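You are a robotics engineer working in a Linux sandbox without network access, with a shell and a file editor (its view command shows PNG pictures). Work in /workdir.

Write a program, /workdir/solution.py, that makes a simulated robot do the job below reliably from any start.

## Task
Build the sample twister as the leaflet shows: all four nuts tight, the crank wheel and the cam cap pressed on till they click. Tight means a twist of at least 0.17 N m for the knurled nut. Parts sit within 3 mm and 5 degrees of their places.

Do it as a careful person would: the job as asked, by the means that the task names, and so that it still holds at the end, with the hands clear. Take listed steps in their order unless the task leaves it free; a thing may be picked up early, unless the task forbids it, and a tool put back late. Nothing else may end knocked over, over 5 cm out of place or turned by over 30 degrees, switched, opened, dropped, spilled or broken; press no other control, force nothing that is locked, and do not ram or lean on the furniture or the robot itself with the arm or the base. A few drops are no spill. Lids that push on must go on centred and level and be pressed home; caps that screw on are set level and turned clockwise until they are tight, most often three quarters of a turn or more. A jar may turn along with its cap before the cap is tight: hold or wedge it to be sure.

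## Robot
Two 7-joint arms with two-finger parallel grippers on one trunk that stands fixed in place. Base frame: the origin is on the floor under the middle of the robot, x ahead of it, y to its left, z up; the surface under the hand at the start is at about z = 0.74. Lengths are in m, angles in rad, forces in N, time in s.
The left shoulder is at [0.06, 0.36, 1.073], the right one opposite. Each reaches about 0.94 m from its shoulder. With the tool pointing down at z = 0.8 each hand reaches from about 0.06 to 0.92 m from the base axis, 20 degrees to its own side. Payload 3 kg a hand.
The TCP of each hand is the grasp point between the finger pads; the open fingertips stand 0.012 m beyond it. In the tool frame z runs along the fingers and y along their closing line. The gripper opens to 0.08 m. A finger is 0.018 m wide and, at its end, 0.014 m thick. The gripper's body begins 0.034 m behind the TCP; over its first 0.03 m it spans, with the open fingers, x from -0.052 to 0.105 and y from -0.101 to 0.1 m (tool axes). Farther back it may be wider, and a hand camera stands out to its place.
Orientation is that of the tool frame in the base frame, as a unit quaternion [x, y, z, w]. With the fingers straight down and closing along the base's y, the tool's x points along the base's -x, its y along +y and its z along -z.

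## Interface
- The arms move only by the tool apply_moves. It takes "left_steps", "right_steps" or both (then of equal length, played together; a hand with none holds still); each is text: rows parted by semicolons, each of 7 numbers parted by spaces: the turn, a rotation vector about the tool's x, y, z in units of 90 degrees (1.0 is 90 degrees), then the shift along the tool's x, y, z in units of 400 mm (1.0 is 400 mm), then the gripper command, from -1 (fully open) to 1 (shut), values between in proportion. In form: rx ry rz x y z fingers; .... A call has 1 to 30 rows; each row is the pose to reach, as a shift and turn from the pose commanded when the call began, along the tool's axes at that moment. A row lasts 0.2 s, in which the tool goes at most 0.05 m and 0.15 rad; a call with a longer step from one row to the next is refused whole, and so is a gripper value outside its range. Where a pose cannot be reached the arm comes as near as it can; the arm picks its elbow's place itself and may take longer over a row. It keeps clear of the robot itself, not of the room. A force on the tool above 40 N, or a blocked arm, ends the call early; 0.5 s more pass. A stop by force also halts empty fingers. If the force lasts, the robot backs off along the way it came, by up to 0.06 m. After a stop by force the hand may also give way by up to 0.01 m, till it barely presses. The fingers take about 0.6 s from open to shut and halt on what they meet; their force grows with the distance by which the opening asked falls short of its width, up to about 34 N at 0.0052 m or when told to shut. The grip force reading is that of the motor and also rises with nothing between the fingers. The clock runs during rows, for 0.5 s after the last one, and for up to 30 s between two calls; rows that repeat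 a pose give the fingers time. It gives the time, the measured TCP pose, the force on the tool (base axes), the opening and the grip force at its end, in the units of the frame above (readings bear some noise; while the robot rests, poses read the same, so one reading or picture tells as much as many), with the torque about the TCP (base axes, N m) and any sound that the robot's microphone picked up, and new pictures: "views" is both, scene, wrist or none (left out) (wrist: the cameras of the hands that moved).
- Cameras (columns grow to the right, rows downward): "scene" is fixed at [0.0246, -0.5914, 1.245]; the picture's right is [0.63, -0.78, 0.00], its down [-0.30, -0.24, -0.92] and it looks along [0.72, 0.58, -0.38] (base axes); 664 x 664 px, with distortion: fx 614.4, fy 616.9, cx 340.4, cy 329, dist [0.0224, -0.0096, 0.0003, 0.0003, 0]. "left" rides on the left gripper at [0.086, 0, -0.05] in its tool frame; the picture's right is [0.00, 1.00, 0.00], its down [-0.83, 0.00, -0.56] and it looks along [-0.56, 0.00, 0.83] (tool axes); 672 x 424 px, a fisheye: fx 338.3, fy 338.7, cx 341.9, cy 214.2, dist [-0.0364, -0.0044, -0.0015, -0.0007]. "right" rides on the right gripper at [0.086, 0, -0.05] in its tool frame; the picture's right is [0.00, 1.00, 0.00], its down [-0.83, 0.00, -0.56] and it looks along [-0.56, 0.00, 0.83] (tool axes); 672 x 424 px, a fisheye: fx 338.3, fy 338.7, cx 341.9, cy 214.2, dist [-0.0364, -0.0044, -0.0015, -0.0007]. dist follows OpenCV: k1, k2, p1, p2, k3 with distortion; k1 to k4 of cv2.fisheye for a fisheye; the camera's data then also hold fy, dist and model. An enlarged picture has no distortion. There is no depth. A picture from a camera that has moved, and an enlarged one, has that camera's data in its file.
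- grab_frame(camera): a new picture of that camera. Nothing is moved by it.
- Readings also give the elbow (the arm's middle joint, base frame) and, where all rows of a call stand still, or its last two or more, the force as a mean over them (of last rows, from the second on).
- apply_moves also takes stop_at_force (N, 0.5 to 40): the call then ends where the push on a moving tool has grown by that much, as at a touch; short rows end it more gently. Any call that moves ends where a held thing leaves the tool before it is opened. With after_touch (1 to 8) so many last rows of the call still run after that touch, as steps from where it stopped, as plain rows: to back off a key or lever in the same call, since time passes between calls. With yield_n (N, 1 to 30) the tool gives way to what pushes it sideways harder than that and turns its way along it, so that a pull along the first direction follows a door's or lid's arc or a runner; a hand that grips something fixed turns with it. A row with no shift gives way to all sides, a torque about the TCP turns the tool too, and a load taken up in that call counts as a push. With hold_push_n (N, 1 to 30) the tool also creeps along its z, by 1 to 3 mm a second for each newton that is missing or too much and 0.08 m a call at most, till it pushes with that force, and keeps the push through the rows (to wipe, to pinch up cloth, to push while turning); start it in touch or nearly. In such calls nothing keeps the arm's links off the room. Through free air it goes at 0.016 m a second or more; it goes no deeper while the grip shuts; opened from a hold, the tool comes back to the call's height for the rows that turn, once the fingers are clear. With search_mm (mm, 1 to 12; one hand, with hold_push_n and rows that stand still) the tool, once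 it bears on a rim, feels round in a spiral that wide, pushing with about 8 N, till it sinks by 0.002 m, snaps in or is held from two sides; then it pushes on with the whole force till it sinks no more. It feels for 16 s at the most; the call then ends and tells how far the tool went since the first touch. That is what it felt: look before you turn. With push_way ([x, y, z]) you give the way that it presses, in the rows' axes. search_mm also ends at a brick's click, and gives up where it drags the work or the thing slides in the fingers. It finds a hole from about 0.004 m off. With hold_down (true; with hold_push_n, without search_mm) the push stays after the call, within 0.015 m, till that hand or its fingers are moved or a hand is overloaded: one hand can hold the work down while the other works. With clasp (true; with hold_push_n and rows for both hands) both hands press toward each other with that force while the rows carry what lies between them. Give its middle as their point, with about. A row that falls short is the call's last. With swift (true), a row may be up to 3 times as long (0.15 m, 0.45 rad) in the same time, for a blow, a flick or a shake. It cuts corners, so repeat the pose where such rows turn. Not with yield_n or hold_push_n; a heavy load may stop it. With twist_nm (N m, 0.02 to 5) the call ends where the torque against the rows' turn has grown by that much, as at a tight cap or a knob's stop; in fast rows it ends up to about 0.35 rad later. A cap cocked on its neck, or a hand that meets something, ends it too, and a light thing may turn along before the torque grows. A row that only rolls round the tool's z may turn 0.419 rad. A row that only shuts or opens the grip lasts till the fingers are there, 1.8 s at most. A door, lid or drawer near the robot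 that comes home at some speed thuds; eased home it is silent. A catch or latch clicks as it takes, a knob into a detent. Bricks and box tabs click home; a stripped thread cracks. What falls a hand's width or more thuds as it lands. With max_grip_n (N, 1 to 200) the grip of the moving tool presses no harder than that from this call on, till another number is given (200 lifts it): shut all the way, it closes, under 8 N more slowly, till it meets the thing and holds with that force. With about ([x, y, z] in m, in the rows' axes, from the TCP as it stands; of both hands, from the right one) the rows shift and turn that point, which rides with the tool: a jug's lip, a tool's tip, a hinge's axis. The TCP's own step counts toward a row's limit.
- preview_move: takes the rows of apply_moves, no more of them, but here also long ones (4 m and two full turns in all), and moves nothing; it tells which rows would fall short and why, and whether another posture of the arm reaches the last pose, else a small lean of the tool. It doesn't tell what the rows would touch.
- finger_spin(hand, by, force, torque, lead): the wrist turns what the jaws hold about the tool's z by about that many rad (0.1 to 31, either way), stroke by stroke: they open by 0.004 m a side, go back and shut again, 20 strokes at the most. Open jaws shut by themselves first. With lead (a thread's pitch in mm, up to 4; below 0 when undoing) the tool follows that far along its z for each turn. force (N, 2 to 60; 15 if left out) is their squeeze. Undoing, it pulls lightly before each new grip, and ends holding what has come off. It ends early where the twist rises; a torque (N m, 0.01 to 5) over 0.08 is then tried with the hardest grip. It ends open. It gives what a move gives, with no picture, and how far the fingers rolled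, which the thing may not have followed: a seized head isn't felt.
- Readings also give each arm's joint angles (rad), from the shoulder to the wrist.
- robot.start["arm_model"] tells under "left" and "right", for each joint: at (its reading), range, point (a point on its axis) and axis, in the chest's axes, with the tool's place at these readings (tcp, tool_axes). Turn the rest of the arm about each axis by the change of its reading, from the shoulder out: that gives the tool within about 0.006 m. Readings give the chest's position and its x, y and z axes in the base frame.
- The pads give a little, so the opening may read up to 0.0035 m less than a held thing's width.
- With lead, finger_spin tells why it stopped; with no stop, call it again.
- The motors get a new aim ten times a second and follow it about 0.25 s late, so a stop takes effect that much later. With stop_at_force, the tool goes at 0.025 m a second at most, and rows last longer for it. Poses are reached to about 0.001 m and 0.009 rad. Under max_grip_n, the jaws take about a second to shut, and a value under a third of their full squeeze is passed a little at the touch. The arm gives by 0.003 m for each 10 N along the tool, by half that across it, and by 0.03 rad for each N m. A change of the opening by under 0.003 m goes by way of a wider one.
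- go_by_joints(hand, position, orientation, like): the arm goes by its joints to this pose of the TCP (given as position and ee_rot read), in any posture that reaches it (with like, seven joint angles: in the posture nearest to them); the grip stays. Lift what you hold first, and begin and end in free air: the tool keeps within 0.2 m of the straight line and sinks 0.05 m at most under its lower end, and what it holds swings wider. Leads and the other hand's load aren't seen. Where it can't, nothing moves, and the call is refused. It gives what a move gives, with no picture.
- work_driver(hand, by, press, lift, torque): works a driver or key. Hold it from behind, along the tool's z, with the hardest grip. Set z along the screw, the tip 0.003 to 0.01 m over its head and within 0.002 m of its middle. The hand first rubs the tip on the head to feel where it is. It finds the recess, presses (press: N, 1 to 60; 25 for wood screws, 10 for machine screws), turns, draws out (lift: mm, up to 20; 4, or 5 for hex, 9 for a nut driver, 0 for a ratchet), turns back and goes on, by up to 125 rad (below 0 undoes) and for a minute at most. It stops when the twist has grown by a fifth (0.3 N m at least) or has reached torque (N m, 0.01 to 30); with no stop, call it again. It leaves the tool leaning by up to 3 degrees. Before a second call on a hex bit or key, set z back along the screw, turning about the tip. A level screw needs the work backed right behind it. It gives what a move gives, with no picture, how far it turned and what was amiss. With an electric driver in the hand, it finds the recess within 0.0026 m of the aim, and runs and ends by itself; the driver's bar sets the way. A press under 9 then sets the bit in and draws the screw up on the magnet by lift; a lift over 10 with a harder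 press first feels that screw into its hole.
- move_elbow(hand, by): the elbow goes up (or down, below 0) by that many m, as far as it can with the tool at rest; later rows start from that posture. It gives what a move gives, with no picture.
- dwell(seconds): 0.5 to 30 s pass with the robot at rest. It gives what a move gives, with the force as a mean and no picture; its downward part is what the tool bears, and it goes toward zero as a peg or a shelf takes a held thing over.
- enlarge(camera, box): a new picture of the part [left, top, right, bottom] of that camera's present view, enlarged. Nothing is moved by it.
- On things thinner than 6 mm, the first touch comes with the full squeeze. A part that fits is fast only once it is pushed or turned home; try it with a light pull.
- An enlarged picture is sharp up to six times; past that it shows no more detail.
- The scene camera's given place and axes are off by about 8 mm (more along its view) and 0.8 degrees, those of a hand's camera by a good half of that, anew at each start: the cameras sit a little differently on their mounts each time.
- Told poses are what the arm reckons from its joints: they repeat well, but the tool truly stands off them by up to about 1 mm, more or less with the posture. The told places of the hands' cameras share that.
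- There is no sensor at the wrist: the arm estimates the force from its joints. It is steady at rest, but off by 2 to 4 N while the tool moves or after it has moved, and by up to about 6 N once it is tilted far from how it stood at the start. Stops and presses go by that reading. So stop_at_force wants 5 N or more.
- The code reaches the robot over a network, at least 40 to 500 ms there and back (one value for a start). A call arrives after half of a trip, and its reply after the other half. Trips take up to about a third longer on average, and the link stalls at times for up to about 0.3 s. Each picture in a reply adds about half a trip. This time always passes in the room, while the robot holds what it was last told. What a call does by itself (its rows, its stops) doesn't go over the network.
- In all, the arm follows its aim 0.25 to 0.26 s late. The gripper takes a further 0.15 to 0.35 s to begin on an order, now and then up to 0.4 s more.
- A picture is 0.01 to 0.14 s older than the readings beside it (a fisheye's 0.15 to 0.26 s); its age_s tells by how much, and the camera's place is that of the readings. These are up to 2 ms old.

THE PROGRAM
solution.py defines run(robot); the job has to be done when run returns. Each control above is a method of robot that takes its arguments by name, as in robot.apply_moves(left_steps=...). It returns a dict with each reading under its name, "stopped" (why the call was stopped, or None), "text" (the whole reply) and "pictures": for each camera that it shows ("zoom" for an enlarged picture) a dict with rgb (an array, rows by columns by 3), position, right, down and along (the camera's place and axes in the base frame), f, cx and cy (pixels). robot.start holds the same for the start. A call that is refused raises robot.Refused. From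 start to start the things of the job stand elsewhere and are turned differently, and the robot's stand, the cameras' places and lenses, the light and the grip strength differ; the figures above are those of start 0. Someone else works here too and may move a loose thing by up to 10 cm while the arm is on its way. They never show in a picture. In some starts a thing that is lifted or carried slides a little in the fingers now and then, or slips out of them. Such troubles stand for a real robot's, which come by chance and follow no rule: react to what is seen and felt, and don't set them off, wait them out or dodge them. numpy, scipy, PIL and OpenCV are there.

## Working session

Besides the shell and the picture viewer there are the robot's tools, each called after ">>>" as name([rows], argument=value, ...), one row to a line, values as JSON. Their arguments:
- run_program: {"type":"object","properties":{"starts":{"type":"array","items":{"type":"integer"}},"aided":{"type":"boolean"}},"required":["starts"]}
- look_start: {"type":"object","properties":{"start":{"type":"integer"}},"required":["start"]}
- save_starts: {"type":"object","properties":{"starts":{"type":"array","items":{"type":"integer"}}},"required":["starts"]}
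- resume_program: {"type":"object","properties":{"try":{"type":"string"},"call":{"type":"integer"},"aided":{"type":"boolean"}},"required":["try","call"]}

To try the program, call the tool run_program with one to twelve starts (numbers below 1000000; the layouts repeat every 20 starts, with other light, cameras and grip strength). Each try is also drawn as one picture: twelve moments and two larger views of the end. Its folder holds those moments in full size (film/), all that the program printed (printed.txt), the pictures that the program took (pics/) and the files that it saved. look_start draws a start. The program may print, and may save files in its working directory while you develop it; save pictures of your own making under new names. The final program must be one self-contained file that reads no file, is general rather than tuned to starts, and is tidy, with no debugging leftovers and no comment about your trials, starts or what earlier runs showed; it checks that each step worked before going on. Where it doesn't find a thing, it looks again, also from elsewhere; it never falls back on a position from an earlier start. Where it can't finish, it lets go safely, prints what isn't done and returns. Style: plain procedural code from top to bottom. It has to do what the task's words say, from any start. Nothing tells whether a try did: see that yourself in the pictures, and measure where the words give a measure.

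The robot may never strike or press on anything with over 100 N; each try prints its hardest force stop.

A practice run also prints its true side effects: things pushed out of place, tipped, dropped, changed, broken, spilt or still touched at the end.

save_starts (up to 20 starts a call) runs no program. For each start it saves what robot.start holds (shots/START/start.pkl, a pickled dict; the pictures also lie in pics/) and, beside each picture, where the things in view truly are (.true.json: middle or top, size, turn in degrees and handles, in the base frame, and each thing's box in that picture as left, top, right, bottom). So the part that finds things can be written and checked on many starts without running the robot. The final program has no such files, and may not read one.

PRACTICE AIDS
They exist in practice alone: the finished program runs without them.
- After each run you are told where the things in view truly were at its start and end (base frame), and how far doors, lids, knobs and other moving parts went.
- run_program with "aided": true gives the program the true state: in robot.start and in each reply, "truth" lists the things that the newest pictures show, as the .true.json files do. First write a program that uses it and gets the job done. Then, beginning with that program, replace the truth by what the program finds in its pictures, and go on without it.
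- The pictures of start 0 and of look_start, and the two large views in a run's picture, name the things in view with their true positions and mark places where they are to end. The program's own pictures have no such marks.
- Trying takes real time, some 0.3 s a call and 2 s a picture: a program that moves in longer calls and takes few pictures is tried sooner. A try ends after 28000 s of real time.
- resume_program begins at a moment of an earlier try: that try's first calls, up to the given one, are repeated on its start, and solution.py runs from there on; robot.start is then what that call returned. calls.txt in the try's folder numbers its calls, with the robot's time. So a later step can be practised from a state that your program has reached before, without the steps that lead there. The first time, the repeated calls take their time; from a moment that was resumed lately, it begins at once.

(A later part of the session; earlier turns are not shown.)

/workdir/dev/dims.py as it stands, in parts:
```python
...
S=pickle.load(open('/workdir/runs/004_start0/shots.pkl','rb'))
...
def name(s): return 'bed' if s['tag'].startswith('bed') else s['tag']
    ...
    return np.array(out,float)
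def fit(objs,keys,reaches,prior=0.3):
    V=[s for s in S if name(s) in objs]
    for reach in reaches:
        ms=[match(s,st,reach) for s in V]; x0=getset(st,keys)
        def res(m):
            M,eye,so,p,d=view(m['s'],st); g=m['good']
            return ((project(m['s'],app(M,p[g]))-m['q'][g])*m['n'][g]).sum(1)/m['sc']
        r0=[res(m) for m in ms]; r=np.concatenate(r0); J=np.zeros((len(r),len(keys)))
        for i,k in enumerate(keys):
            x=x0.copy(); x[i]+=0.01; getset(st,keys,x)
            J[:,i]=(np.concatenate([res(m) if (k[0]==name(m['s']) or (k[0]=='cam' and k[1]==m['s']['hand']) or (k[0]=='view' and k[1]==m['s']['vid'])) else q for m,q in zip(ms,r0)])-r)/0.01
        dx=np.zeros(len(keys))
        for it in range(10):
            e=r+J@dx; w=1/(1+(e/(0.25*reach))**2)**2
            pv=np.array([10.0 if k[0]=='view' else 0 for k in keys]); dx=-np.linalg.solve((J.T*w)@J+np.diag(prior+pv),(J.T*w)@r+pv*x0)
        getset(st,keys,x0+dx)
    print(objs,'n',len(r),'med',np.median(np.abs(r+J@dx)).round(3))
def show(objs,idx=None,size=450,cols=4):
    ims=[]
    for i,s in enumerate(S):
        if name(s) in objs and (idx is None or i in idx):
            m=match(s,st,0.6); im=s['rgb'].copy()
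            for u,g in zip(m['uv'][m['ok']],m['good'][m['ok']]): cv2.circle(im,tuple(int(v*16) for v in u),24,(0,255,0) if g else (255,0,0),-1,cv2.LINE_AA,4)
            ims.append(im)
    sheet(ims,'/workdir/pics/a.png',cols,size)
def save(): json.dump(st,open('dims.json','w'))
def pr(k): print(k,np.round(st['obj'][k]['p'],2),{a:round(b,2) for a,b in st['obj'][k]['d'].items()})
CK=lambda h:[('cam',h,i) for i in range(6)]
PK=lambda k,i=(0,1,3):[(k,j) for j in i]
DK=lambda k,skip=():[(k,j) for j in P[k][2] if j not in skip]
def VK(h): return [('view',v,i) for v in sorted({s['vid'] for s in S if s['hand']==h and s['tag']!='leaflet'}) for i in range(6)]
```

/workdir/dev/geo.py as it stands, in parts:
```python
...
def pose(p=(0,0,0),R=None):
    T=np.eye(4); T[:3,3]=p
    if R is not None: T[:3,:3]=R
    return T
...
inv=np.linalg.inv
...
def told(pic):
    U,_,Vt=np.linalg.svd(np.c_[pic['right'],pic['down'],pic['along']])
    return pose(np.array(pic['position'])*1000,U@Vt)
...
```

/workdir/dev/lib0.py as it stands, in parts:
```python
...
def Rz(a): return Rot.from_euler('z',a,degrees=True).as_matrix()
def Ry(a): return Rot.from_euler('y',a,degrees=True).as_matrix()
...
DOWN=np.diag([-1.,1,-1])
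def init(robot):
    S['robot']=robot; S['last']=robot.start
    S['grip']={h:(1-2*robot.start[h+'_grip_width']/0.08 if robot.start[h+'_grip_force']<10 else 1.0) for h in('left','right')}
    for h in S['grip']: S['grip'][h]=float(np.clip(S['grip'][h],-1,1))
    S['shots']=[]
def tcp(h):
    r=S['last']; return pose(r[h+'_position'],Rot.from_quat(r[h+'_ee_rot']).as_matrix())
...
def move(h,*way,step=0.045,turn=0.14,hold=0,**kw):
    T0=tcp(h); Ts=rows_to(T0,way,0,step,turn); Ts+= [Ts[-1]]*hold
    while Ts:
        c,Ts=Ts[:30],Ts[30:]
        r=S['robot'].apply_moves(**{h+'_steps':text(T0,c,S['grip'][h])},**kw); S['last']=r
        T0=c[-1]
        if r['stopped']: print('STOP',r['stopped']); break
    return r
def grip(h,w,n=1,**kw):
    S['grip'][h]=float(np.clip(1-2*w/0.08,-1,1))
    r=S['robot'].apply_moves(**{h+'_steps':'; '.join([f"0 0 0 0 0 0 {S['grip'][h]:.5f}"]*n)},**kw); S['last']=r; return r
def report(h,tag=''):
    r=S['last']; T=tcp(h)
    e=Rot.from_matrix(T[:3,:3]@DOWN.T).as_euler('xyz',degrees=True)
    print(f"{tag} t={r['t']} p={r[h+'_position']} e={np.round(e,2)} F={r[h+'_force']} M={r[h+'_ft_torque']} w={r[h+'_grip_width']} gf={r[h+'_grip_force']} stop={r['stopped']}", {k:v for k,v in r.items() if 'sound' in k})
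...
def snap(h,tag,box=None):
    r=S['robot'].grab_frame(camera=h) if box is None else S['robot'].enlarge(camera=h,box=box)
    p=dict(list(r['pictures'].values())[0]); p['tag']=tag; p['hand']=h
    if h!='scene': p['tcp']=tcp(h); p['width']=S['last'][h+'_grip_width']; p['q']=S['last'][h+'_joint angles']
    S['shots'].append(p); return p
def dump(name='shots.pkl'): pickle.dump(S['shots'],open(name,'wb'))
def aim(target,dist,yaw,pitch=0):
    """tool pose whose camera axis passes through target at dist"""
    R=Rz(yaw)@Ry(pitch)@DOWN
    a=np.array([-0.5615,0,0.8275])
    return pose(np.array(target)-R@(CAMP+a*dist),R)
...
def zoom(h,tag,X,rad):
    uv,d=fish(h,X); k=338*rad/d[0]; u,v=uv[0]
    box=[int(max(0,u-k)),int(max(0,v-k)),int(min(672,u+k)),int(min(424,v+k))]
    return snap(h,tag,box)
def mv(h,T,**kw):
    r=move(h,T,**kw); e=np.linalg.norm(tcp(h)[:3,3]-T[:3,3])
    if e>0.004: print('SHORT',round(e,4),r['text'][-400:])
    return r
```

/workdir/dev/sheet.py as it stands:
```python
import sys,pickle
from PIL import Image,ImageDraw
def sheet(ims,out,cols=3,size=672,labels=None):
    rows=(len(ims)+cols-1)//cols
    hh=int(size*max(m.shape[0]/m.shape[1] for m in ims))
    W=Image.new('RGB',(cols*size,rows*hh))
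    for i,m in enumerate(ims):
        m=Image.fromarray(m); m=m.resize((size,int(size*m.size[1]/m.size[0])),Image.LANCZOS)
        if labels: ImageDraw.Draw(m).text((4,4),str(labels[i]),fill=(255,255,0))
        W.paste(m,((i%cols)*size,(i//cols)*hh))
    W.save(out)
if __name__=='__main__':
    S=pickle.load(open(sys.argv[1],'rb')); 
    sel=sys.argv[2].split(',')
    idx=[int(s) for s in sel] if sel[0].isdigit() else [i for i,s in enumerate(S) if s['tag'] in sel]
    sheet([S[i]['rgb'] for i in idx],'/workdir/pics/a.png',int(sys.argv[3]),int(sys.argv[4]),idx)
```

View /workdir/pics/a.png

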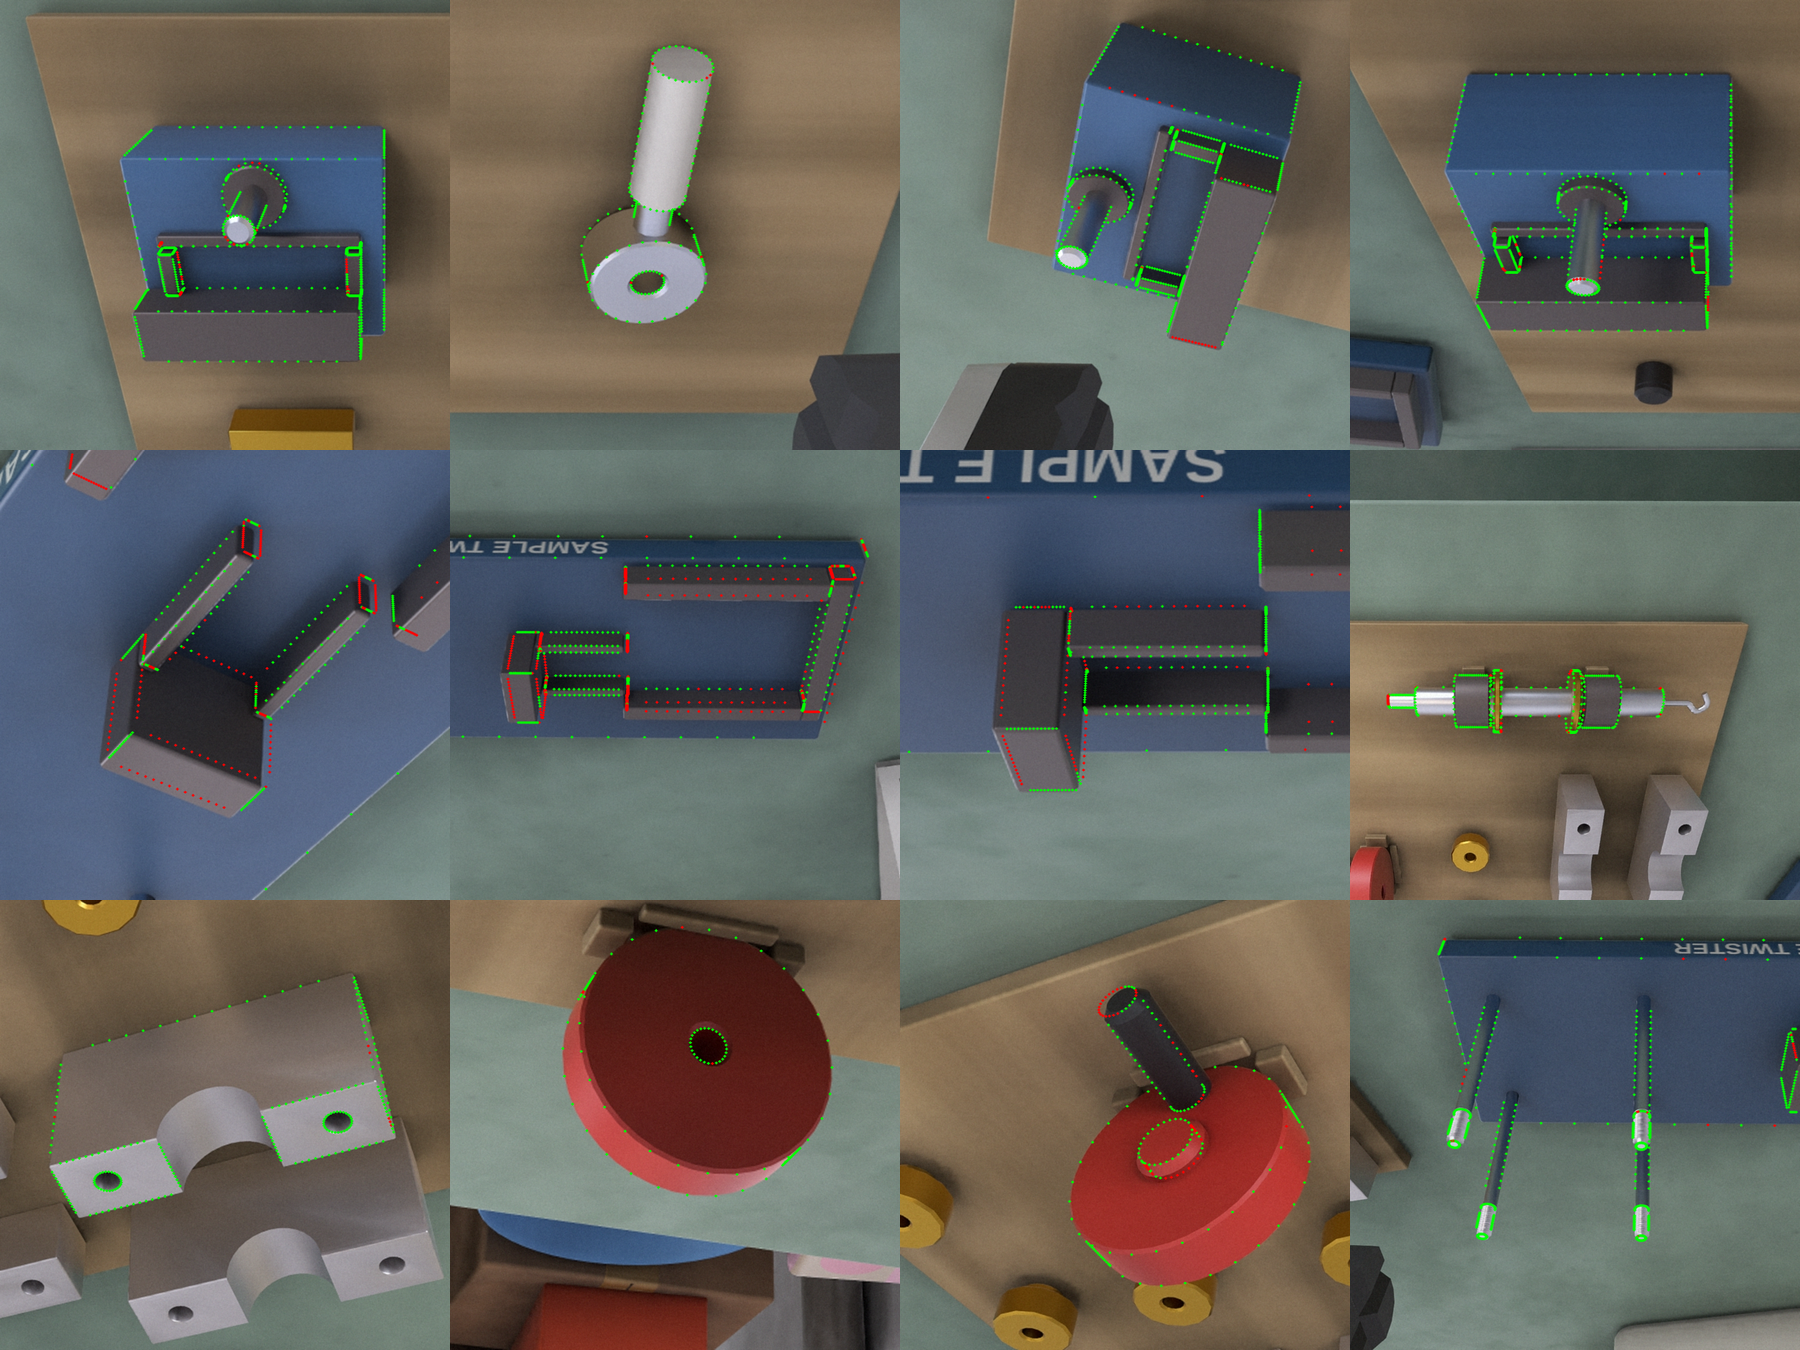

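```bash
cd /workdir/dev; cat > t.py <<'E'
from dims import *
L=['jaw','cap','slide','lever']; R=['cover','nut','block','wheel','shaft']
pk=lambda L:sum([PK(k,(0,1) if k in('cap','nut') else (0,1,3)) for k in L],[])
st['obj']['slide']['d'].update(py0=-6.5,py1=-3.3,t=65,tr=3); st['obj']['bed']['d'].update(h=14,rh=26,ay0=-49.5,ay1=-41.5,by0=17.7,by1=25.7,ax0=-17,ax1=-5,ch=23)
st['obj']['shaft']['d'].update(er=4)
for rep in range(2):
    fit(['slide'],PK('slide')+DK('slide'),[1,1,0.7],1)
    fit(['bed'],PK('bed')+DK('bed'),[1.5,1,1,0.7],1)
    fit(['shaft'],PK('shaft')+DK('shaft'),[1,0.7],1)
    fit(['spring'],PK('spring')+DK('spring'),[2,1,0.7],1)
    fit(L+R+['bed'],CK('left')+[('cam','left',6)]+CK('right')+[('cam','right',6)]+pk(L+R+['bed'])+VK('left')+VK('right'),[1,1,0.7,0.7]); print(np.round(st['cam']['left'],2),np.round(st['cam']['right'],2))
for k in ['slide','shaft','spring','bed']: pr(k)
save()
show(['spring','block','slide','shaft','wheel','lever','bed'],[3,19,24,34,36,40,75,59],size=450)
E
time python3 t.py | grep -v med
```

```text
[ -0.98   2.08 -11.57  -0.29  -0.17   0.18  -0.36] [ 2.36  4.15 -9.51 -0.23 -0.41 -0.4  -0.01]
[ -0.89   2.09 -11.78  -0.29  -0.19   0.22  -0.28] [ 2.43  4.09 -9.9  -0.25 -0.42 -0.38  0.14]
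slide [654.37 309.84 749.   -90.18] {'l': 37.35, 'w': 28.63, 'h': 35.52, 'jx0': -30.02, 'jx1': 37.19, 'jy0': 11.48, 'jy1': 28.98, 'jh': 51.22, 'px': 30.39, 'py0': -6.59, 'py1': -3.68, 'ph': 38.5, 'qx': 26.08, 'qy': -2.06, 'qh': 40.74, 'x': 0.05, 'y': -18.62, 'wh': 39.12, 'wr': 9.03, 't1': 64.04, 't': 65.37, 'r': 4.03, 'tr': 2.83}
shaft [ 630.18 -269.31  749.    -90.01] {'z': 15.0, 'a': -64.83, 'b': 62.04, 'e': 76.9, 'r': 7.12, 'er': 3.3, 'b0': 23.48, 'b1': 41.6, 'br': 12.96, 'f0': 17.99, 'f1': 21.69, 'fr': 15.41}
spring [645.7  435.29 749.   -90.27] {'l': 15.74, 'z': 9.47, 'r': 9.54}
bed [ 825.4    53.29  740.   -104.09] {'h': 15.06, 'ex0': -138.97, 'ex1': -130.89, 'ay0': -48.41, 'ay1': -40.76, 'by0': 18.67, 'by1': 26.08, 'rx': -53.18, 'rh': 25.85, 'ax0': -16.99, 'ax1': -5.7, 'cw': 14.46, 'ci': 10.75, 'cx': -53.31, 'ah': 38.92, 'ch': 22.93, 's0': 59.72, 's1': 125.21, 'sy': 29.72, 'sr': 3.01, 'st': 95.73, 'tr': 1.95, 'th': 81.73}
real	0m33.380s
user	0m35.282s
sys	0m0.625s
```

View /workdir/pics/a.png

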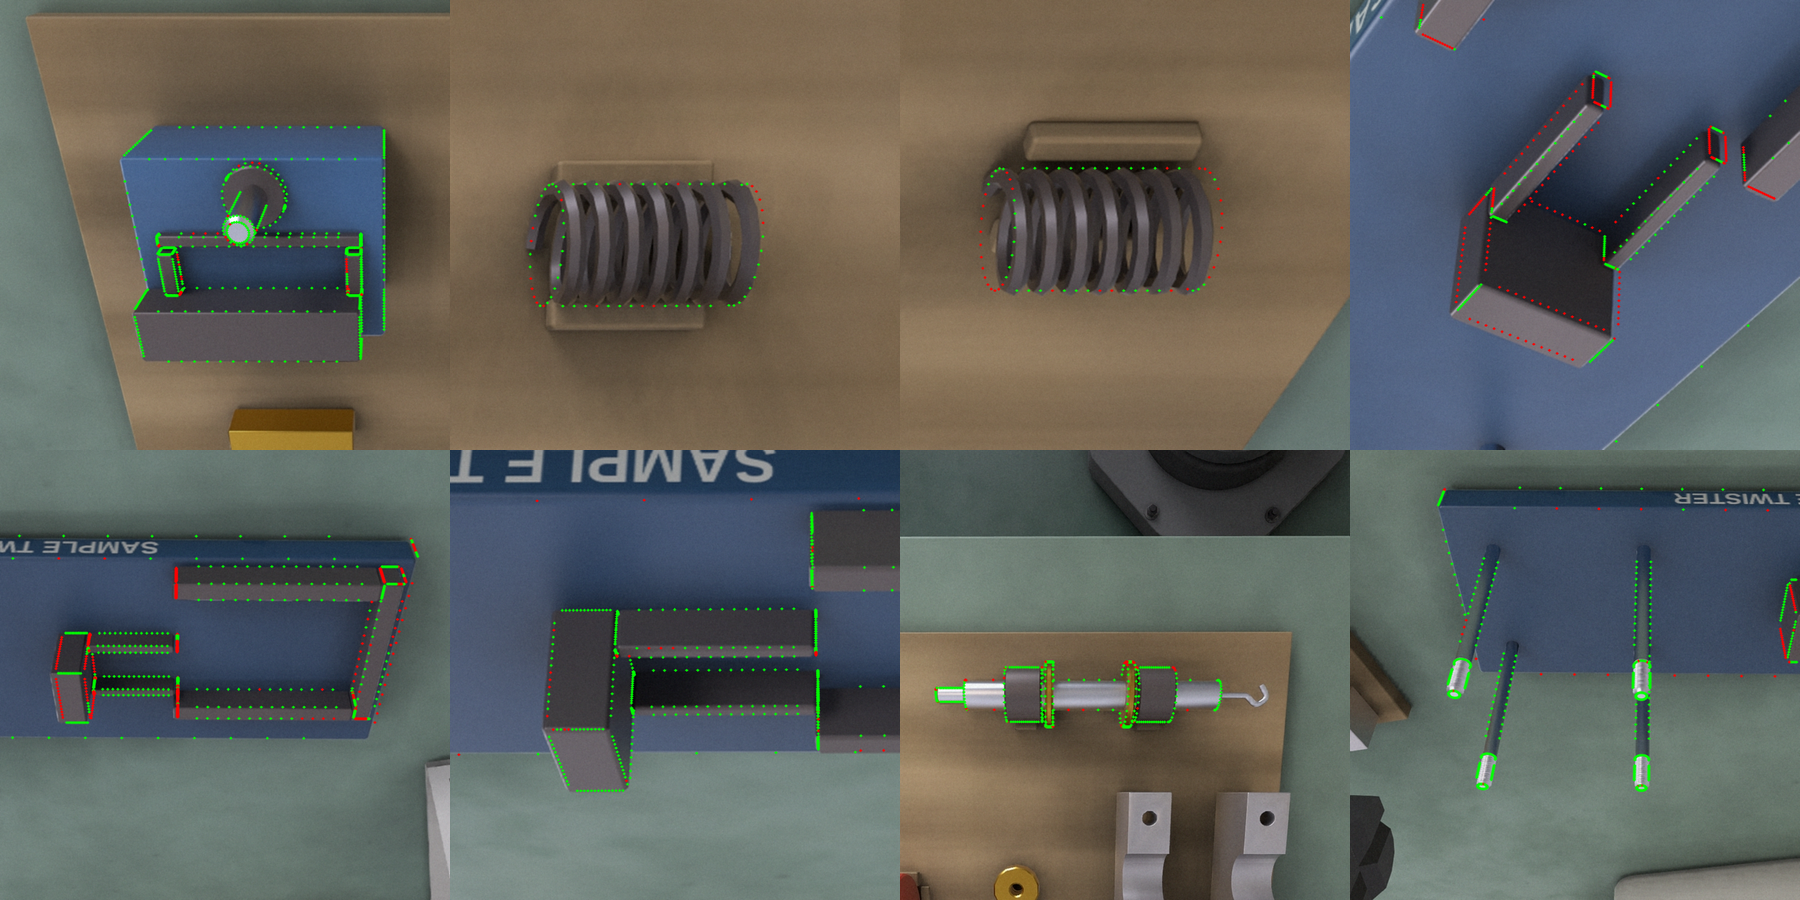

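```bash
cd /workdir/dev; sed -i "s/10.0 if k\[0\]=='view'/VP[0] if k[0]=='view'/; s/^def fit(/VP=[10.0]\ndef fit(/" dims.py; cat > t.py <<'E'
from dims import *
VP[0]=0.5
vk=[('view',v,i) for v in sorted({s['vid'] for s in S if name(s)=='bed'}) for i in range(6)]
st['obj']['bed']['d'].update(h=14,rh=26,ay0=-49.5,ay1=-41.5,by0=17.7,by1=25.7,ax0=-17,ax1=-5,ch=23,s0=60,s1=125,sy=30,st=96)
fit(['bed'],vk,[2,2,1.5,1.5,1],1)
fit(['bed'],vk+DK('bed',('s0','s1','sy','st')),[1.5,1,1,0.7,0.7,0.5],1)
pr('bed')
for v in sorted({s['vid'] for s in S if name(s)=='bed'}): print(v,np.round(st['view'][v],2))
show(['bed'],[33,34,36,40,72,75],size=560,cols=3)
E
time python3 t.py
```

```text
['bed'] n 12940 med 0.327
['bed'] n 12958 med 0.28
bed [ 825.4    53.29  740.   -104.09] {'h': 14.07, 'ex0': -139.04, 'ex1': -130.76, 'ay0': -48.82, 'ay1': -40.84, 'by0': 18.63, 'by1': 25.83, 'rx': -53.13, 'rh': 25.87, 'ax0': -17.41, 'ax1': -5.54, 'cw': 14.52, 'ci': 10.81, 'cx': -53.08, 'ah': 38.96, 'ch': 22.98, 's0': 60, 's1': 125, 'sy': 30, 'sr': 3.02, 'st': 96, 'tr': 1.85, 'th': 81.84}
16 [-0.33 -0.55  0.08 -0.15  0.02  0.18]
17 [ 0.08 -0.27 -0.09  0.02 -0.17 -0.44]
18 [ 0.86  0.44 -0.25 -0.07 -0.21 -0.25]
7 [ 0.19 -0.62 -1.23  0.31  0.39 -0.11]
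8 [-0.49  0.64  1.06  0.12  0.34 -0.52]
9 [-0.14 -0.26 -0.    0.15 -0.13  0.17]
real	0m13.445s
user	0m14.038s
sys	0m0.229s
```

View /workdir/pics/a.png

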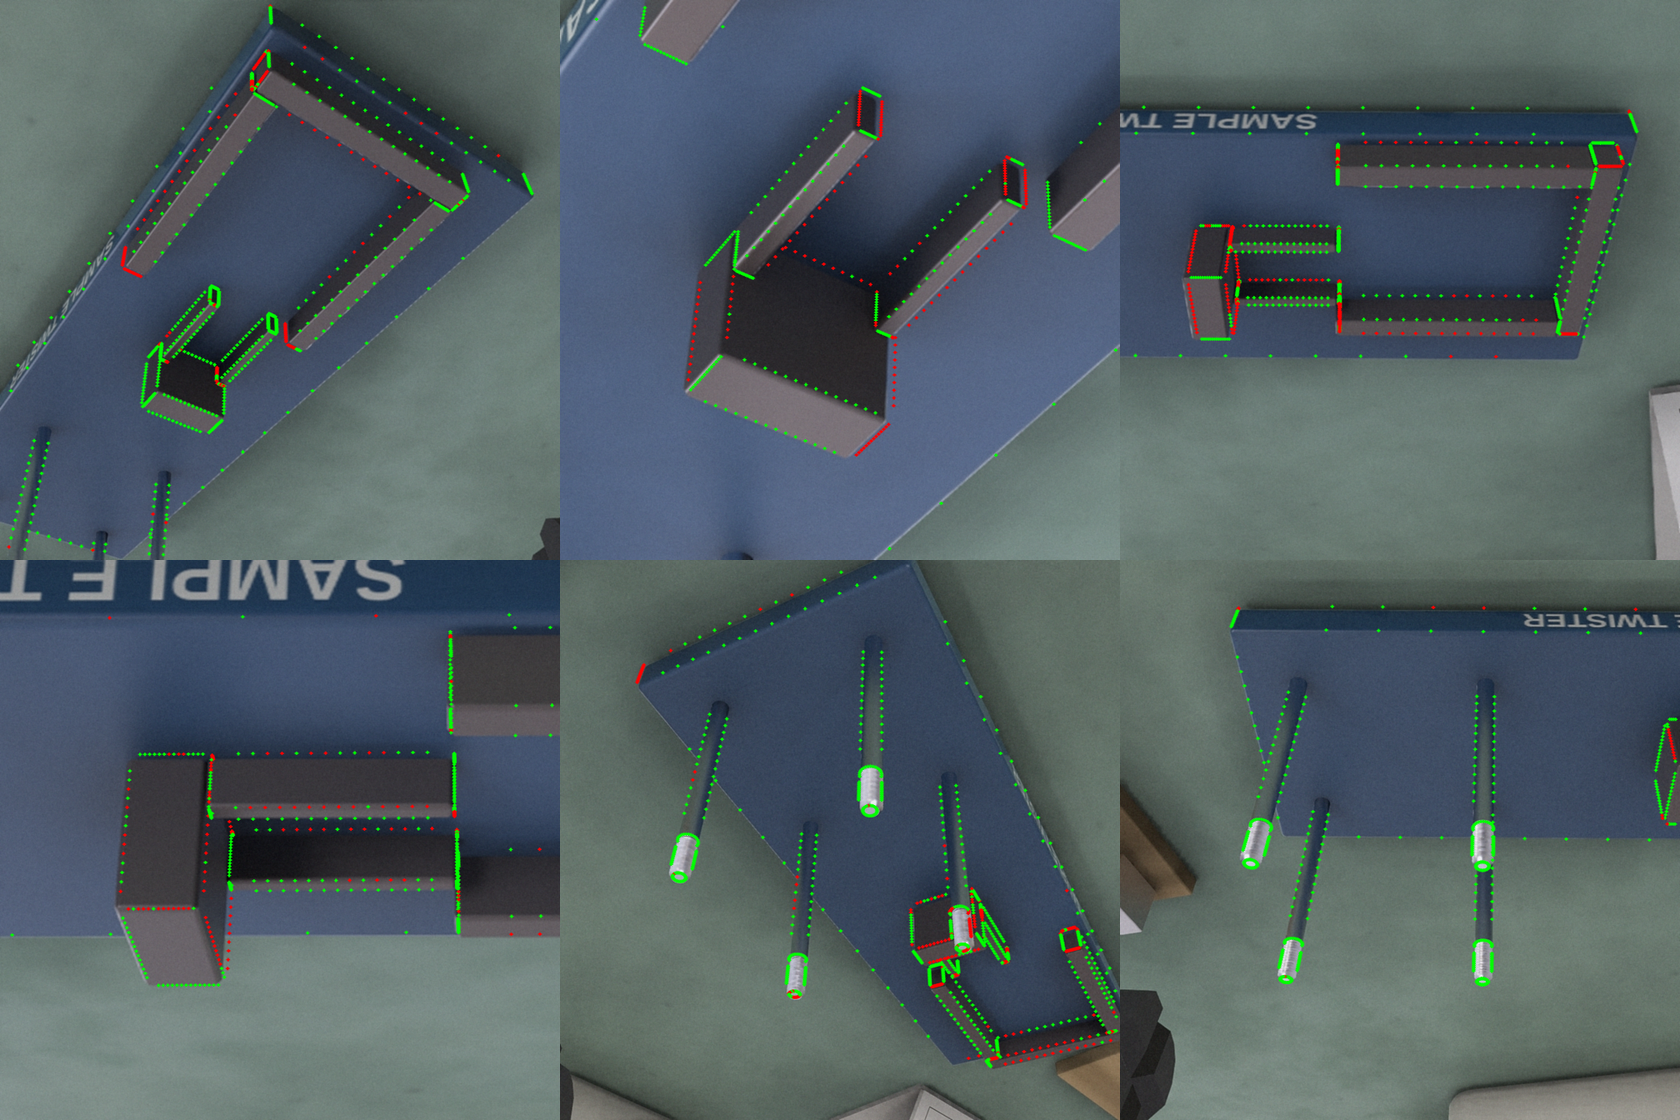

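```bash
cd /workdir/dev; cat > t.py <<'E'
from dims import *
VP[0]=0.02
for i,s in enumerate(S):
    if name(s)=='bed': 
        st['view']['p%d'%i]=list(st['view'][s['vid']]); s['vid']='p%d'%i
ids=sorted({s['vid'] for s in S if name(s)=='bed'})
vk=[('view',v,i) for v in ids for i in range(6)]
st['obj']['bed']['d'].update(h=14,rh=26,ay0=-49,ay1=-41,by0=18.4,by1=26.2,ax0=-17.4,ax1=-5.4,ch=23,s0=60,s1=125,sy=30,st=96)
fit(['bed'],vk,[2,2,1.5,1.5,1],0.1)
fit(['bed'],vk+DK('bed',('s0','s1','sy','st')),[1.5,1,1,0.7,0.7,0.5],0.1)
pr('bed')
for s in S:
    if name(s)=='bed': print(s['vid'],np.round(st['view'][s['vid']],2),s['position'],s['along'],s['f'],s['cx'],s['cy'],s['age_s'])
show(['bed'],[33,34,36,40,72,75],size=560,cols=3)
E
time python3 t.py
```

```text
['bed'] n 13772 med 0.198
['bed'] n 14026 med 0.141
bed [ 825.4    53.29  740.   -104.09] {'h': 15.02, 'ex0': -138.74, 'ex1': -131.26, 'ay0': -48.36, 'ay1': -40.54, 'by0': 18.71, 'by1': 26.46, 'rx': -53.3, 'rh': 25.67, 'ax0': -17.51, 'ax1': -5.76, 'cw': 14.49, 'ci': 10.81, 'cx': -53.43, 'ah': 38.86, 'ch': 22.79, 's0': 60, 's1': 125, 'sy': 30, 'sr': 3.02, 'st': 96, 'tr': 1.95, 'th': 81.84}
p33 [ 0.76 -0.46 -1.12  0.14 -1.62 -1.29] [0.775  0.2881 0.9525] [ 0.2312 -0.6555 -0.7189] 940.1 290.9 366.5 0.2
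p34 [ 1.2  -0.66 -0.75  1.87 -0.04 -0.95] [0.7748 0.2881 0.9523] [ 0.2324 -0.6556 -0.7184] 2353.9 458.3 164.4 0.229
p35 [ 1.17 -0.18 -0.79  0.82  0.73 -1.6 ] [0.7748 0.2882 0.9524] [ 0.2326 -0.6555 -0.7185] 466.1 422.2 241.6 0.225
p36 [ 0.89 -0.21 -0.11  1.39  3.34 -2.76] [0.6367 0.161  0.9748] [ 0.6768 -0.1688 -0.7165] 1101.9 278.2 336.6 0.232
p37 [ 0.89 -0.37  0.03  1.21  1.29 -1.78] [0.6368 0.1611 0.9748] [ 0.6765 -0.1695 -0.7167] 2465.8 598.1 341.4 0.204
p38 [ 0.25  1.    0.36 -0.03 -1.63 -0.71] [0.6368 0.1611 0.9747] [ 0.6764 -0.1697 -0.7167] 431.8 487.5 339.0 0.2
p39 [ 1.37 -0.25 -0.24 -0.   -1.08 -2.19] [0.5777 0.1761 0.8905] [ 0.8739 -0.2216 -0.4328] 1097.1 263.5 347.9 0.216
p40 [ 1.96  0.05 -0.89  0.68 -0.82 -2.37] [0.5778 0.176  0.8907] [ 0.8737 -0.2214 -0.4333] 2465.8 568.3 360.1 0.225
p41 [ 0.06  0.09 -0.14  0.06 -0.77  0.22] [0.5778 0.1759 0.8907] [ 0.8736 -0.2215 -0.4334] 436.7 480.0 344.2 0.207
p72 [ 0.99  0.6  -1.11  1.36 -0.36  0.89] [ 0.6781 -0.1655  0.9745] [ 0.4493  0.5343 -0.7159] 950.2 373.9 316.3 0.212
p73 [ 0.32  0.68 -0.64  0.22 -0.23  0.71] [ 0.678  -0.1653  0.9742] [ 0.449   0.5348 -0.7157] 1372.3 87.2 -7.5 0.197
p74 [ 0.54  1.03 -1.09 -0.11  0.09  0.59] [ 0.678  -0.1655  0.9742] [ 0.449   0.5349 -0.7156] 550.5 261.1 237.6 0.206
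p75 [ 1.   -0.16 -1.   -1.1  -0.91  1.46] [0.6085 0.0459 0.9749] [ 0.6762 -0.1642 -0.7182] 1000.1 442.7 253.7 0.197
p76 [-0.42 -0.78 -0.89 -0.87  1.46  0.67] [0.6084 0.0458 0.975 ] [ 0.6766 -0.1636 -0.7179] 967.9 -156.2 342.6 0.202
p77 [ 0.13 -0.11 -1.32 -1.75  0.44 -0.79] [0.6084 0.0458 0.9751] [ 0.6767 -0.1634 -0.7179] 435.8 187.3 340.3 0.198
p78 [ 1.66  0.81 -1.22 -1.66 -1.16 -0.06] [ 0.5444 -0.0521  0.8891] [ 0.8841  0.1639 -0.4377] 996.1 442.7 236.4 0.214
p79 [ 0.9   0.5  -1.28 -1.39 -0.19 -0.41] [ 0.5444 -0.0518  0.8891] [ 0.884   0.1634 -0.438 ] 1210.1 -122.9 236.4 0.186
p80 [ 1.68  0.48 -0.72 -0.6  -0.15 -1.48] [ 0.5445 -0.0518  0.8892] [ 0.884   0.1632 -0.4381] 506.0 205.4 305.0 0.208
real	0m15.004s
user	0m16.401s
sys	0m0.258s
```

```bash
cd /workdir/dev; cat > t.py <<'E'
from dims import *
K=lambda s: np.array([[s['f'],0,s['cx']],[0,s['f'],s['cy']],[0,0,1]])
def cmp(i,j):
    a,b=S[i],S[j]
    H=K(a)@inv(K(b)); z=b['f']/a['f']
    gb=cv2.GaussianBlur(cv2.cvtColor(b['rgb'],cv2.COLOR_RGB2GRAY).astype(np.float32),(0,0),max(z*0.6,0.6))
    ga=cv2.GaussianBlur(cv2.cvtColor(a['rgb'],cv2.COLOR_RGB2GRAY).astype(np.float32),(0,0),0.6)
    W=H[:2].astype(np.float32).copy()
    cc,W2=cv2.findTransformECC(gb,ga,W.copy(),cv2.MOTION_AFFINE,(3,200,1e-7),None,3)
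    c=np.array([336,336,1.]); d=(W2@c-W@c)/a['f']
    dr=Rot.from_matrix(told(a)[:3,:3].T@told(b)[:3,:3]).as_rotvec()
    print(i,j,round(cc,3),'shift mrad',np.round(d*1000,2),'px in a',np.round(d*a['f'],2),'scale%',np.round((np.diag(W2)/np.diag(W)-1)*100,2),'told rot as shift mrad',np.round([dr[1]*1000,-dr[0]*1000],2), 'dp',np.round((inv(told(a))@told(b))[:3,3],2))
for i,j in [(33,34),(35,33),(35,34),(36,37),(38,36),(38,37),(39,40),(41,39),(41,40),(74,72),(74,73),(77,75),(77,76),(80,78),(80,79)]:
    try: cmp(i,j)
    except Exception as e: print(i,j,'fail')
E
time python3 t.py
```

```text
33 34 0.992 shift mrad [ 4.79 -1.33] px in a [ 4.5  -1.25] scale% [-0.13  0.09] told rot as shift mrad [1.13 0.72] dp [-0.19 -0.19  0.1 ]
35 33 0.991 shift mrad [-5.68  0.54] px in a [-2.65  0.25] scale% [ 0.44 -0.33] told rot as shift mrad [-1.32 -0.67] dp [0.15 0.19 0.04]
35 34 0.978 shift mrad [-1.47 -0.93] px in a [-0.68 -0.43] scale% [-0.29 -0.56] told rot as shift mrad [-0.19  0.04] dp [-0.03 -0.    0.14]
36 37 0.995 shift mrad [-4.8   0.46] px in a [-5.29  0.51] scale% [ 0.24 -0.31] told rot as shift mrad [-0.73 -0.27] dp [0.12 0.05 0.05]
38 36 0.991 shift mrad [ 4.71 -1.15] px in a [ 2.04 -0.5 ] scale% [0.22 0.5 ] told rot as shift mrad [0.92 0.26] dp [-0.12  0.02 -0.12]
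38 37 0.982 shift mrad [0.32 0.08] px in a [0.14 0.03] scale% [0.1  0.26] told rot as shift mrad [ 0.19 -0.01] dp [-0.    0.07 -0.07]
39 40 0.996 shift mrad [ 1.92 -2.13] px in a [ 2.11 -2.33] scale% [-0.01 -0.19] told rot as shift mrad [ 0.14 -0.62] dp [-0.07  0.23  0.02]
41 39 0.995 shift mrad [-1.94  1.45] px in a [-0.85  0.63] scale% [0.09 0.56] told rot as shift mrad [-0.05  0.73] dp [ 0.17 -0.24 -0.04]
41 40 0.981 shift mrad [ 0.19 -0.43] px in a [ 0.08 -0.19] scale% [ 0.32 -0.07] told rot as shift mrad [0.08 0.12] dp [ 0.1  -0.01 -0.02]
74 72 0.992 shift mrad [-4.27 -2.51] px in a [-2.35 -1.38] scale% [-0.05  0.02] told rot as shift mrad [-0.63 -0.41] dp [-0.08  0.26 -0.17]
74 73 0.995 shift mrad [-0.14  0.12] px in a [-0.08  0.07] scale% [ 0.1  -0.07] told rot as shift mrad [-0.07 -0.1 ] dp [0.13 0.11 0.11]
77 75 0.989 shift mrad [-2.56  0.64] px in a [-1.12  0.28] scale% [-0.25 -0.15] told rot as shift mrad [-0.88 -0.35] dp [ 0.12 -0.09  0.19]
77 76 0.995 shift mrad [-1.17 -0.84] px in a [-0.51 -0.37] scale% [-0.18  0.09] told rot as shift mrad [-0.21 -0.02] dp [-0.   -0.07  0.07]
80 78 0.996 shift mrad [-1.    0.79] px in a [-0.51  0.4 ] scale% [-0.04 -0.18] told rot as shift mrad [0.71 0.42] dp [-0.28 -0.16 -0.09]
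80 79 0.993 shift mrad [ 0.43 -0.55] px in a [ 0.22 -0.28] scale% [0.16 0.32] told rot as shift mrad [0.24 0.09] dp [ 0.02 -0.13 -0.04]
real	0m5.148s
user	0m4.723s
sys	0m0.494s
```

```bash
cd /workdir
cd dev; python3 - <<'E'
import pickle,numpy as np
from geo import *
S=pickle.load(open('/workdir/runs/004_start0/shots.pkl','rb'))
for h in('left','right'):
    A=[]
    for s in S:
        if s['hand']==h:
            T=s['tcp'].copy(); T[:3,3]*=1000; M=inv(T)@told(s); A.append([*M[:3,3],*Rot.from_matrix(M[:3,:3]).as_euler('ZXY',degrees=True)])
    print(h,np.round(np.median(A,0),2),np.round(np.std(A,0),2))
E
cat > exp.py <<'E'
def still(h): S['last']=S['robot'].dwell(seconds=0.6)
def run(robot):
    init(robot)
    # fingers
    mv('right',pose([0.62,-0.02,0.93],DOWN)); still('right')
    for w in (0.08,0.04,0.0):
        grip('right',w,4); still('right')
        snap('right','own',[150,230,530,424]); snap('right','ownL',[130+int((0.08-w)*1400),270,280+int((0.08-w)*1400),420])
    grip('right',0.03,4)
    for yaw,pitch in ((-90,-45),(-45,-45)):
        mv('left',aim([0.62,-0.02,0.95],0.3,yaw,pitch)); still('left'); report('left')
        zoom('left','grip',[0.62,-0.02,0.95],0.05); zoom('left','grip',[0.62,-0.02,0.99],0.13)
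    mv('right',pose([0.62,-0.02,0.93],Rz(90)@DOWN)); 
    mv('left',aim([0.62,-0.02,0.95],0.3,-90,-45)); still('left'); report('left')
    zoom('left','grip',[0.62,-0.02,0.95],0.05); zoom('left','grip',[0.62,-0.02,0.99],0.13)
    mv('right',pose([0.56,-0.3,1.0],DOWN)); 
    # drag
    B=pose([0.8254,0.0533,0.74],Rz(-104.1))
    a=(B@[-0.0115,0,0.033,1])[:3]
    R=Rz(-14.1)@Ry(-20)@Rz(-90)@DOWN
    mv('left',pose(a+[-0.03,0,0.12],R)); grip('left',0.06); report('left')
    mv('left',pose(a+[0,0,0.03],R)); report('left')
    move('left',pose(a,R),step=0.01,stop_at_force=8); report('left'); snap('left','drag'); zoom_scene(a,0.12)
    grip('left',0.0,1,max_grip_n=10); report('left'); snap('left','drag');zoom_scene(a,0.12)
    for i in range(4):
        T=tcp('left'); T[0,3]-=0.04; move('left',T,step=0.01); report('left'); print(S['last']['truth'][0])
    snap('left','drag');zoom_scene(tcp('left')[:3,3],0.12)
    grip('left',0.06,1,max_grip_n=200); T=tcp('left'); T[2,3]+=0.08; mv('left',T); still('left'); snap('left','drag')
    dump()
E
cat >> lib0.py <<'E'
SC=pickle.loads(pickle.dumps(None))
def zoom_scene(X,rad):
    p=S.get('scene') or S['robot'].start.get('pictures',{}).get('scene') or S['robot'].grab_frame(camera='scene')['pictures']['scene']; S['scene']=p
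    d=np.array(X)-p['position']; z=d@p['along']; u=p['cx']+p['f']*(d@p['right'])/z; v=p['cy']+p['f']*(d@p['down'])/z; k=p['f']*rad/z
    return snap('scene','scene',[int(max(0,u-k)),int(max(0,v-k)),int(min(664,u+k)),int(min(664,v+k))])
E
cat lib0.py exp.py > ../solution.py
```

```text
left [ 8.663e+01 -7.000e-01 -4.979e+01  9.002e+01 -3.414e+01  7.000e-02] [0.56 0.58 0.36 0.17 0.14 0.08]
right [ 8.647e+01  2.000e-01 -4.926e+01  8.995e+01 -3.420e+01  4.000e-02] [0.46 0.36 0.32 0.11 0.08 0.08]
```

>>> run_program(starts=[0], aided=true)

```text
start 0: the program ran to its end; ended at 68 s after 48 calls; force stops 0; side effects: none; picture: runs/005_start0/film.png
truly, at the start (base frame, m): twister bed middle [0.826, 0.053, 0.788], turned -104.0 degrees; bearing block middle [0.721, -0.187, 0.771], turned -90.0 degrees; bearing cover middle [0.828, -0.187, 0.76], turned -90.0 degrees; bearing block middle [0.721, -0.242, 0.771], turned -90.0 degrees; bearing cover middle [0.828, -0.242, 0.76], turned -90.0 degrees; twister shaft middle [0.631, -0.262, 0.764], turned 0.0 degrees; tailstock slide middle [0.656, 0.31, 0.781], turned -90.0 degrees; tailstock spring middle [0.647, 0.435, 0.759], turned 180.0 degrees; brass jaw middle [0.746, 0.31, 0.757], turned -90.0 degrees; cam lever middle [0.781, 0.425, 0.756], turned -90.0 degrees; knurled nut middle [0.846, -0.307, 0.757], turned -90.0 degrees; knurled nut middle [0.794, -0.307, 0.757], turned -90.0 degrees; knurled nut middle [0.846, -0.367, 0.757], turned -90.0 degrees; knurled nut middle [0.731, -0.307, 0.757], turned -90.0 degrees; red crank wheel middle [0.749, -0.385, 0.778], turned 180.0 degrees; black cam cap middle [0.821, 0.31, 0.757], turned -90.0 degrees
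truly, at the end (base frame, m): twister bed middle [0.825, 0.053, 0.788], turned -104.0 degrees; bearing block middle [0.721, -0.187, 0.771], turned -90.0 degrees; bearing cover middle [0.828, -0.187, 0.76], turned -90.0 degrees; bearing block middle [0.721, -0.242, 0.771], turned -90.0 degrees; bearing cover middle [0.828, -0.242, 0.76], turned -90.0 degrees; twister shaft middle [0.631, -0.262, 0.764], turned 0.0 degrees; tailstock slide middle [0.656, 0.31, 0.781], turned -90.0 degrees; tailstock spring middle [0.647, 0.435, 0.759], turned 180.0 degrees; brass jaw middle [0.746, 0.31, 0.757], turned -90.0 degrees; cam lever middle [0.781, 0.425, 0.756], turned -90.0 degrees; knurled nut middle [0.846, -0.307, 0.757], turned -90.0 degrees; knurled nut middle [0.794, -0.307, 0.757], turned -90.0 degrees; knurled nut middle [0.846, -0.367, 0.757], turned -90.0 degrees; knurled nut middle [0.731, -0.307, 0.757], turned -90.0 degrees; red crank wheel middle [0.749, -0.385, 0.778], turned 180.0 degrees; black cam cap middle [0.821, 0.31, 0.757], turned -90.0 degrees
stop=None {}
 t=28.5 p=[0.4799, 0.1208, 1.0326] e=[-1.000e-02 -4.497e+01 -4.519e+01] F=[0.4, -0.5, 0.9] M=[0.05, 0.18, 0.04] w=0.0799 gf=0.0 stop=None {}
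 t=35.9 p=[0.6199, 0.1781, 1.0314] e=[  0.15 -45.18 -90.15] F=[-1.2, 0.3, -0.2] M=[-0.19, -0.11, 0.21] w=0.0799 gf=0.0 stop=None {}
 t=45.1 p=[0.7978, 0.0644, 0.8931] e=[  19.84    0.12 -103.91] F=[-0.4, -0.4, 1.0] M=[0.3, 0.13, -0.11] w=0.06 gf=0.1 stop=None {}
 t=47.2 p=[0.8289, 0.0642, 0.8033] e=[ 2.0200e+01 -8.0000e-02 -1.0437e+02] F=[0.1, 1.4, -0.2] M=[-0.27, 0.04, -0.06] w=0.06 gf=0.0 stop=None {}
STOP stopped in row 4 (left hand): the force on the tool changed by as much as was asked; the commanded pose now lies on the row's line, as far along as the tool got
 t=49.2 p=[0.8281, 0.0643, 0.7835] e=[  20.13   -0.17 -104.38] F=[0.4, 0.0, 0.0] M=[0.31, 0.11, 0.03] w=0.06 gf=0.0 stop=stopped in row 4 (left hand): the force on the tool changed by as much as was asked; the commanded pose now lies on the row's line, as far along as the tool got {}
 t=53.4 p=[0.8253, 0.0656, 0.7819] e=[ 1.9450e+01  2.0000e-02 -1.0409e+02] F=[-11.5, 4.0, 2.3] M=[0.08, 0.11, -0.16] w=0.0324 gf=8.0 stop=None {}
STOP stopped in row 5 (left hand): the held thing left the tool; the commanded pose is now the measured one
 t=56.5 p=[0.7882, 0.0651, 0.7845] e=[ 2.0260e+01  8.0000e-02 -1.0385e+02] F=[-0.4, -0.2, 0.8] M=[0.21, -0.05, 0.0] w=0.0168 gf=0.1 stop=stopped in row 5 (left hand): the held thing left the tool; the commanded pose is now the measured one {}
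{'name': 'twister bed', 'centre': [0.825, 0.053, 0.788], 'size': [0.29, 0.104, 0.096], 'yaw': -104.0, 'tilt': 0, 'foot_top_z': [0.74, 0.836]}
 t=58.2 p=[0.748, 0.0654, 0.7844] e=[ 2.0260e+01  8.0000e-02 -1.0385e+02] F=[0.5, -0.2, -0.1] M=[0.17, -0.01, 0.12] w=0.0 gf=9.5 stop=None {}
{'name': 'twister bed', 'centre': [0.825, 0.053, 0.788], 'size': [0.29, 0.104, 0.096], 'yaw': -104.0, 'tilt': 0, 'foot_top_z': [0.74, 0.836]}
 t=60.1 p=[0.7084, 0.0656, 0.7843] e=[ 2.0260e+01  8.0000e-02 -1.0385e+02] F=[0.9, -1.9, 1.2] M=[0.31, 0.13, 0.0] w=0.0 gf=9.8 stop=None {}
{'name': 'twister bed', 'centre': [0.825, 0.053, 0.788], 'size': [0.29, 0.104, 0.096], 'yaw': -104.0, 'tilt': 0, 'foot_top_z': [0.74, 0.836]}
 t=62.7 p=[0.6686, 0.0657, 0.7835] e=[ 2.0260e+01  8.0000e-02 -1.0385e+02] F=[1.0, -0.4, 1.0] M=[0.4, 0.18, -0.13] w=0.0 gf=8.9 stop=None {}
{'name': 'twister bed', 'centre': [0.825, 0.053, 0.788], 'size': [0.29, 0.104, 0.096], 'yaw': -104.0, 'tilt': 0, 'foot_top_z': [0.74, 0.836]}
```

```bash
cd /workdir; python3 dev/sheet.py runs/005_start0/shots.pkl 1,2,4,6,7,8,10,11,13,15,14,16 4 450
```

```text
(no output)
```

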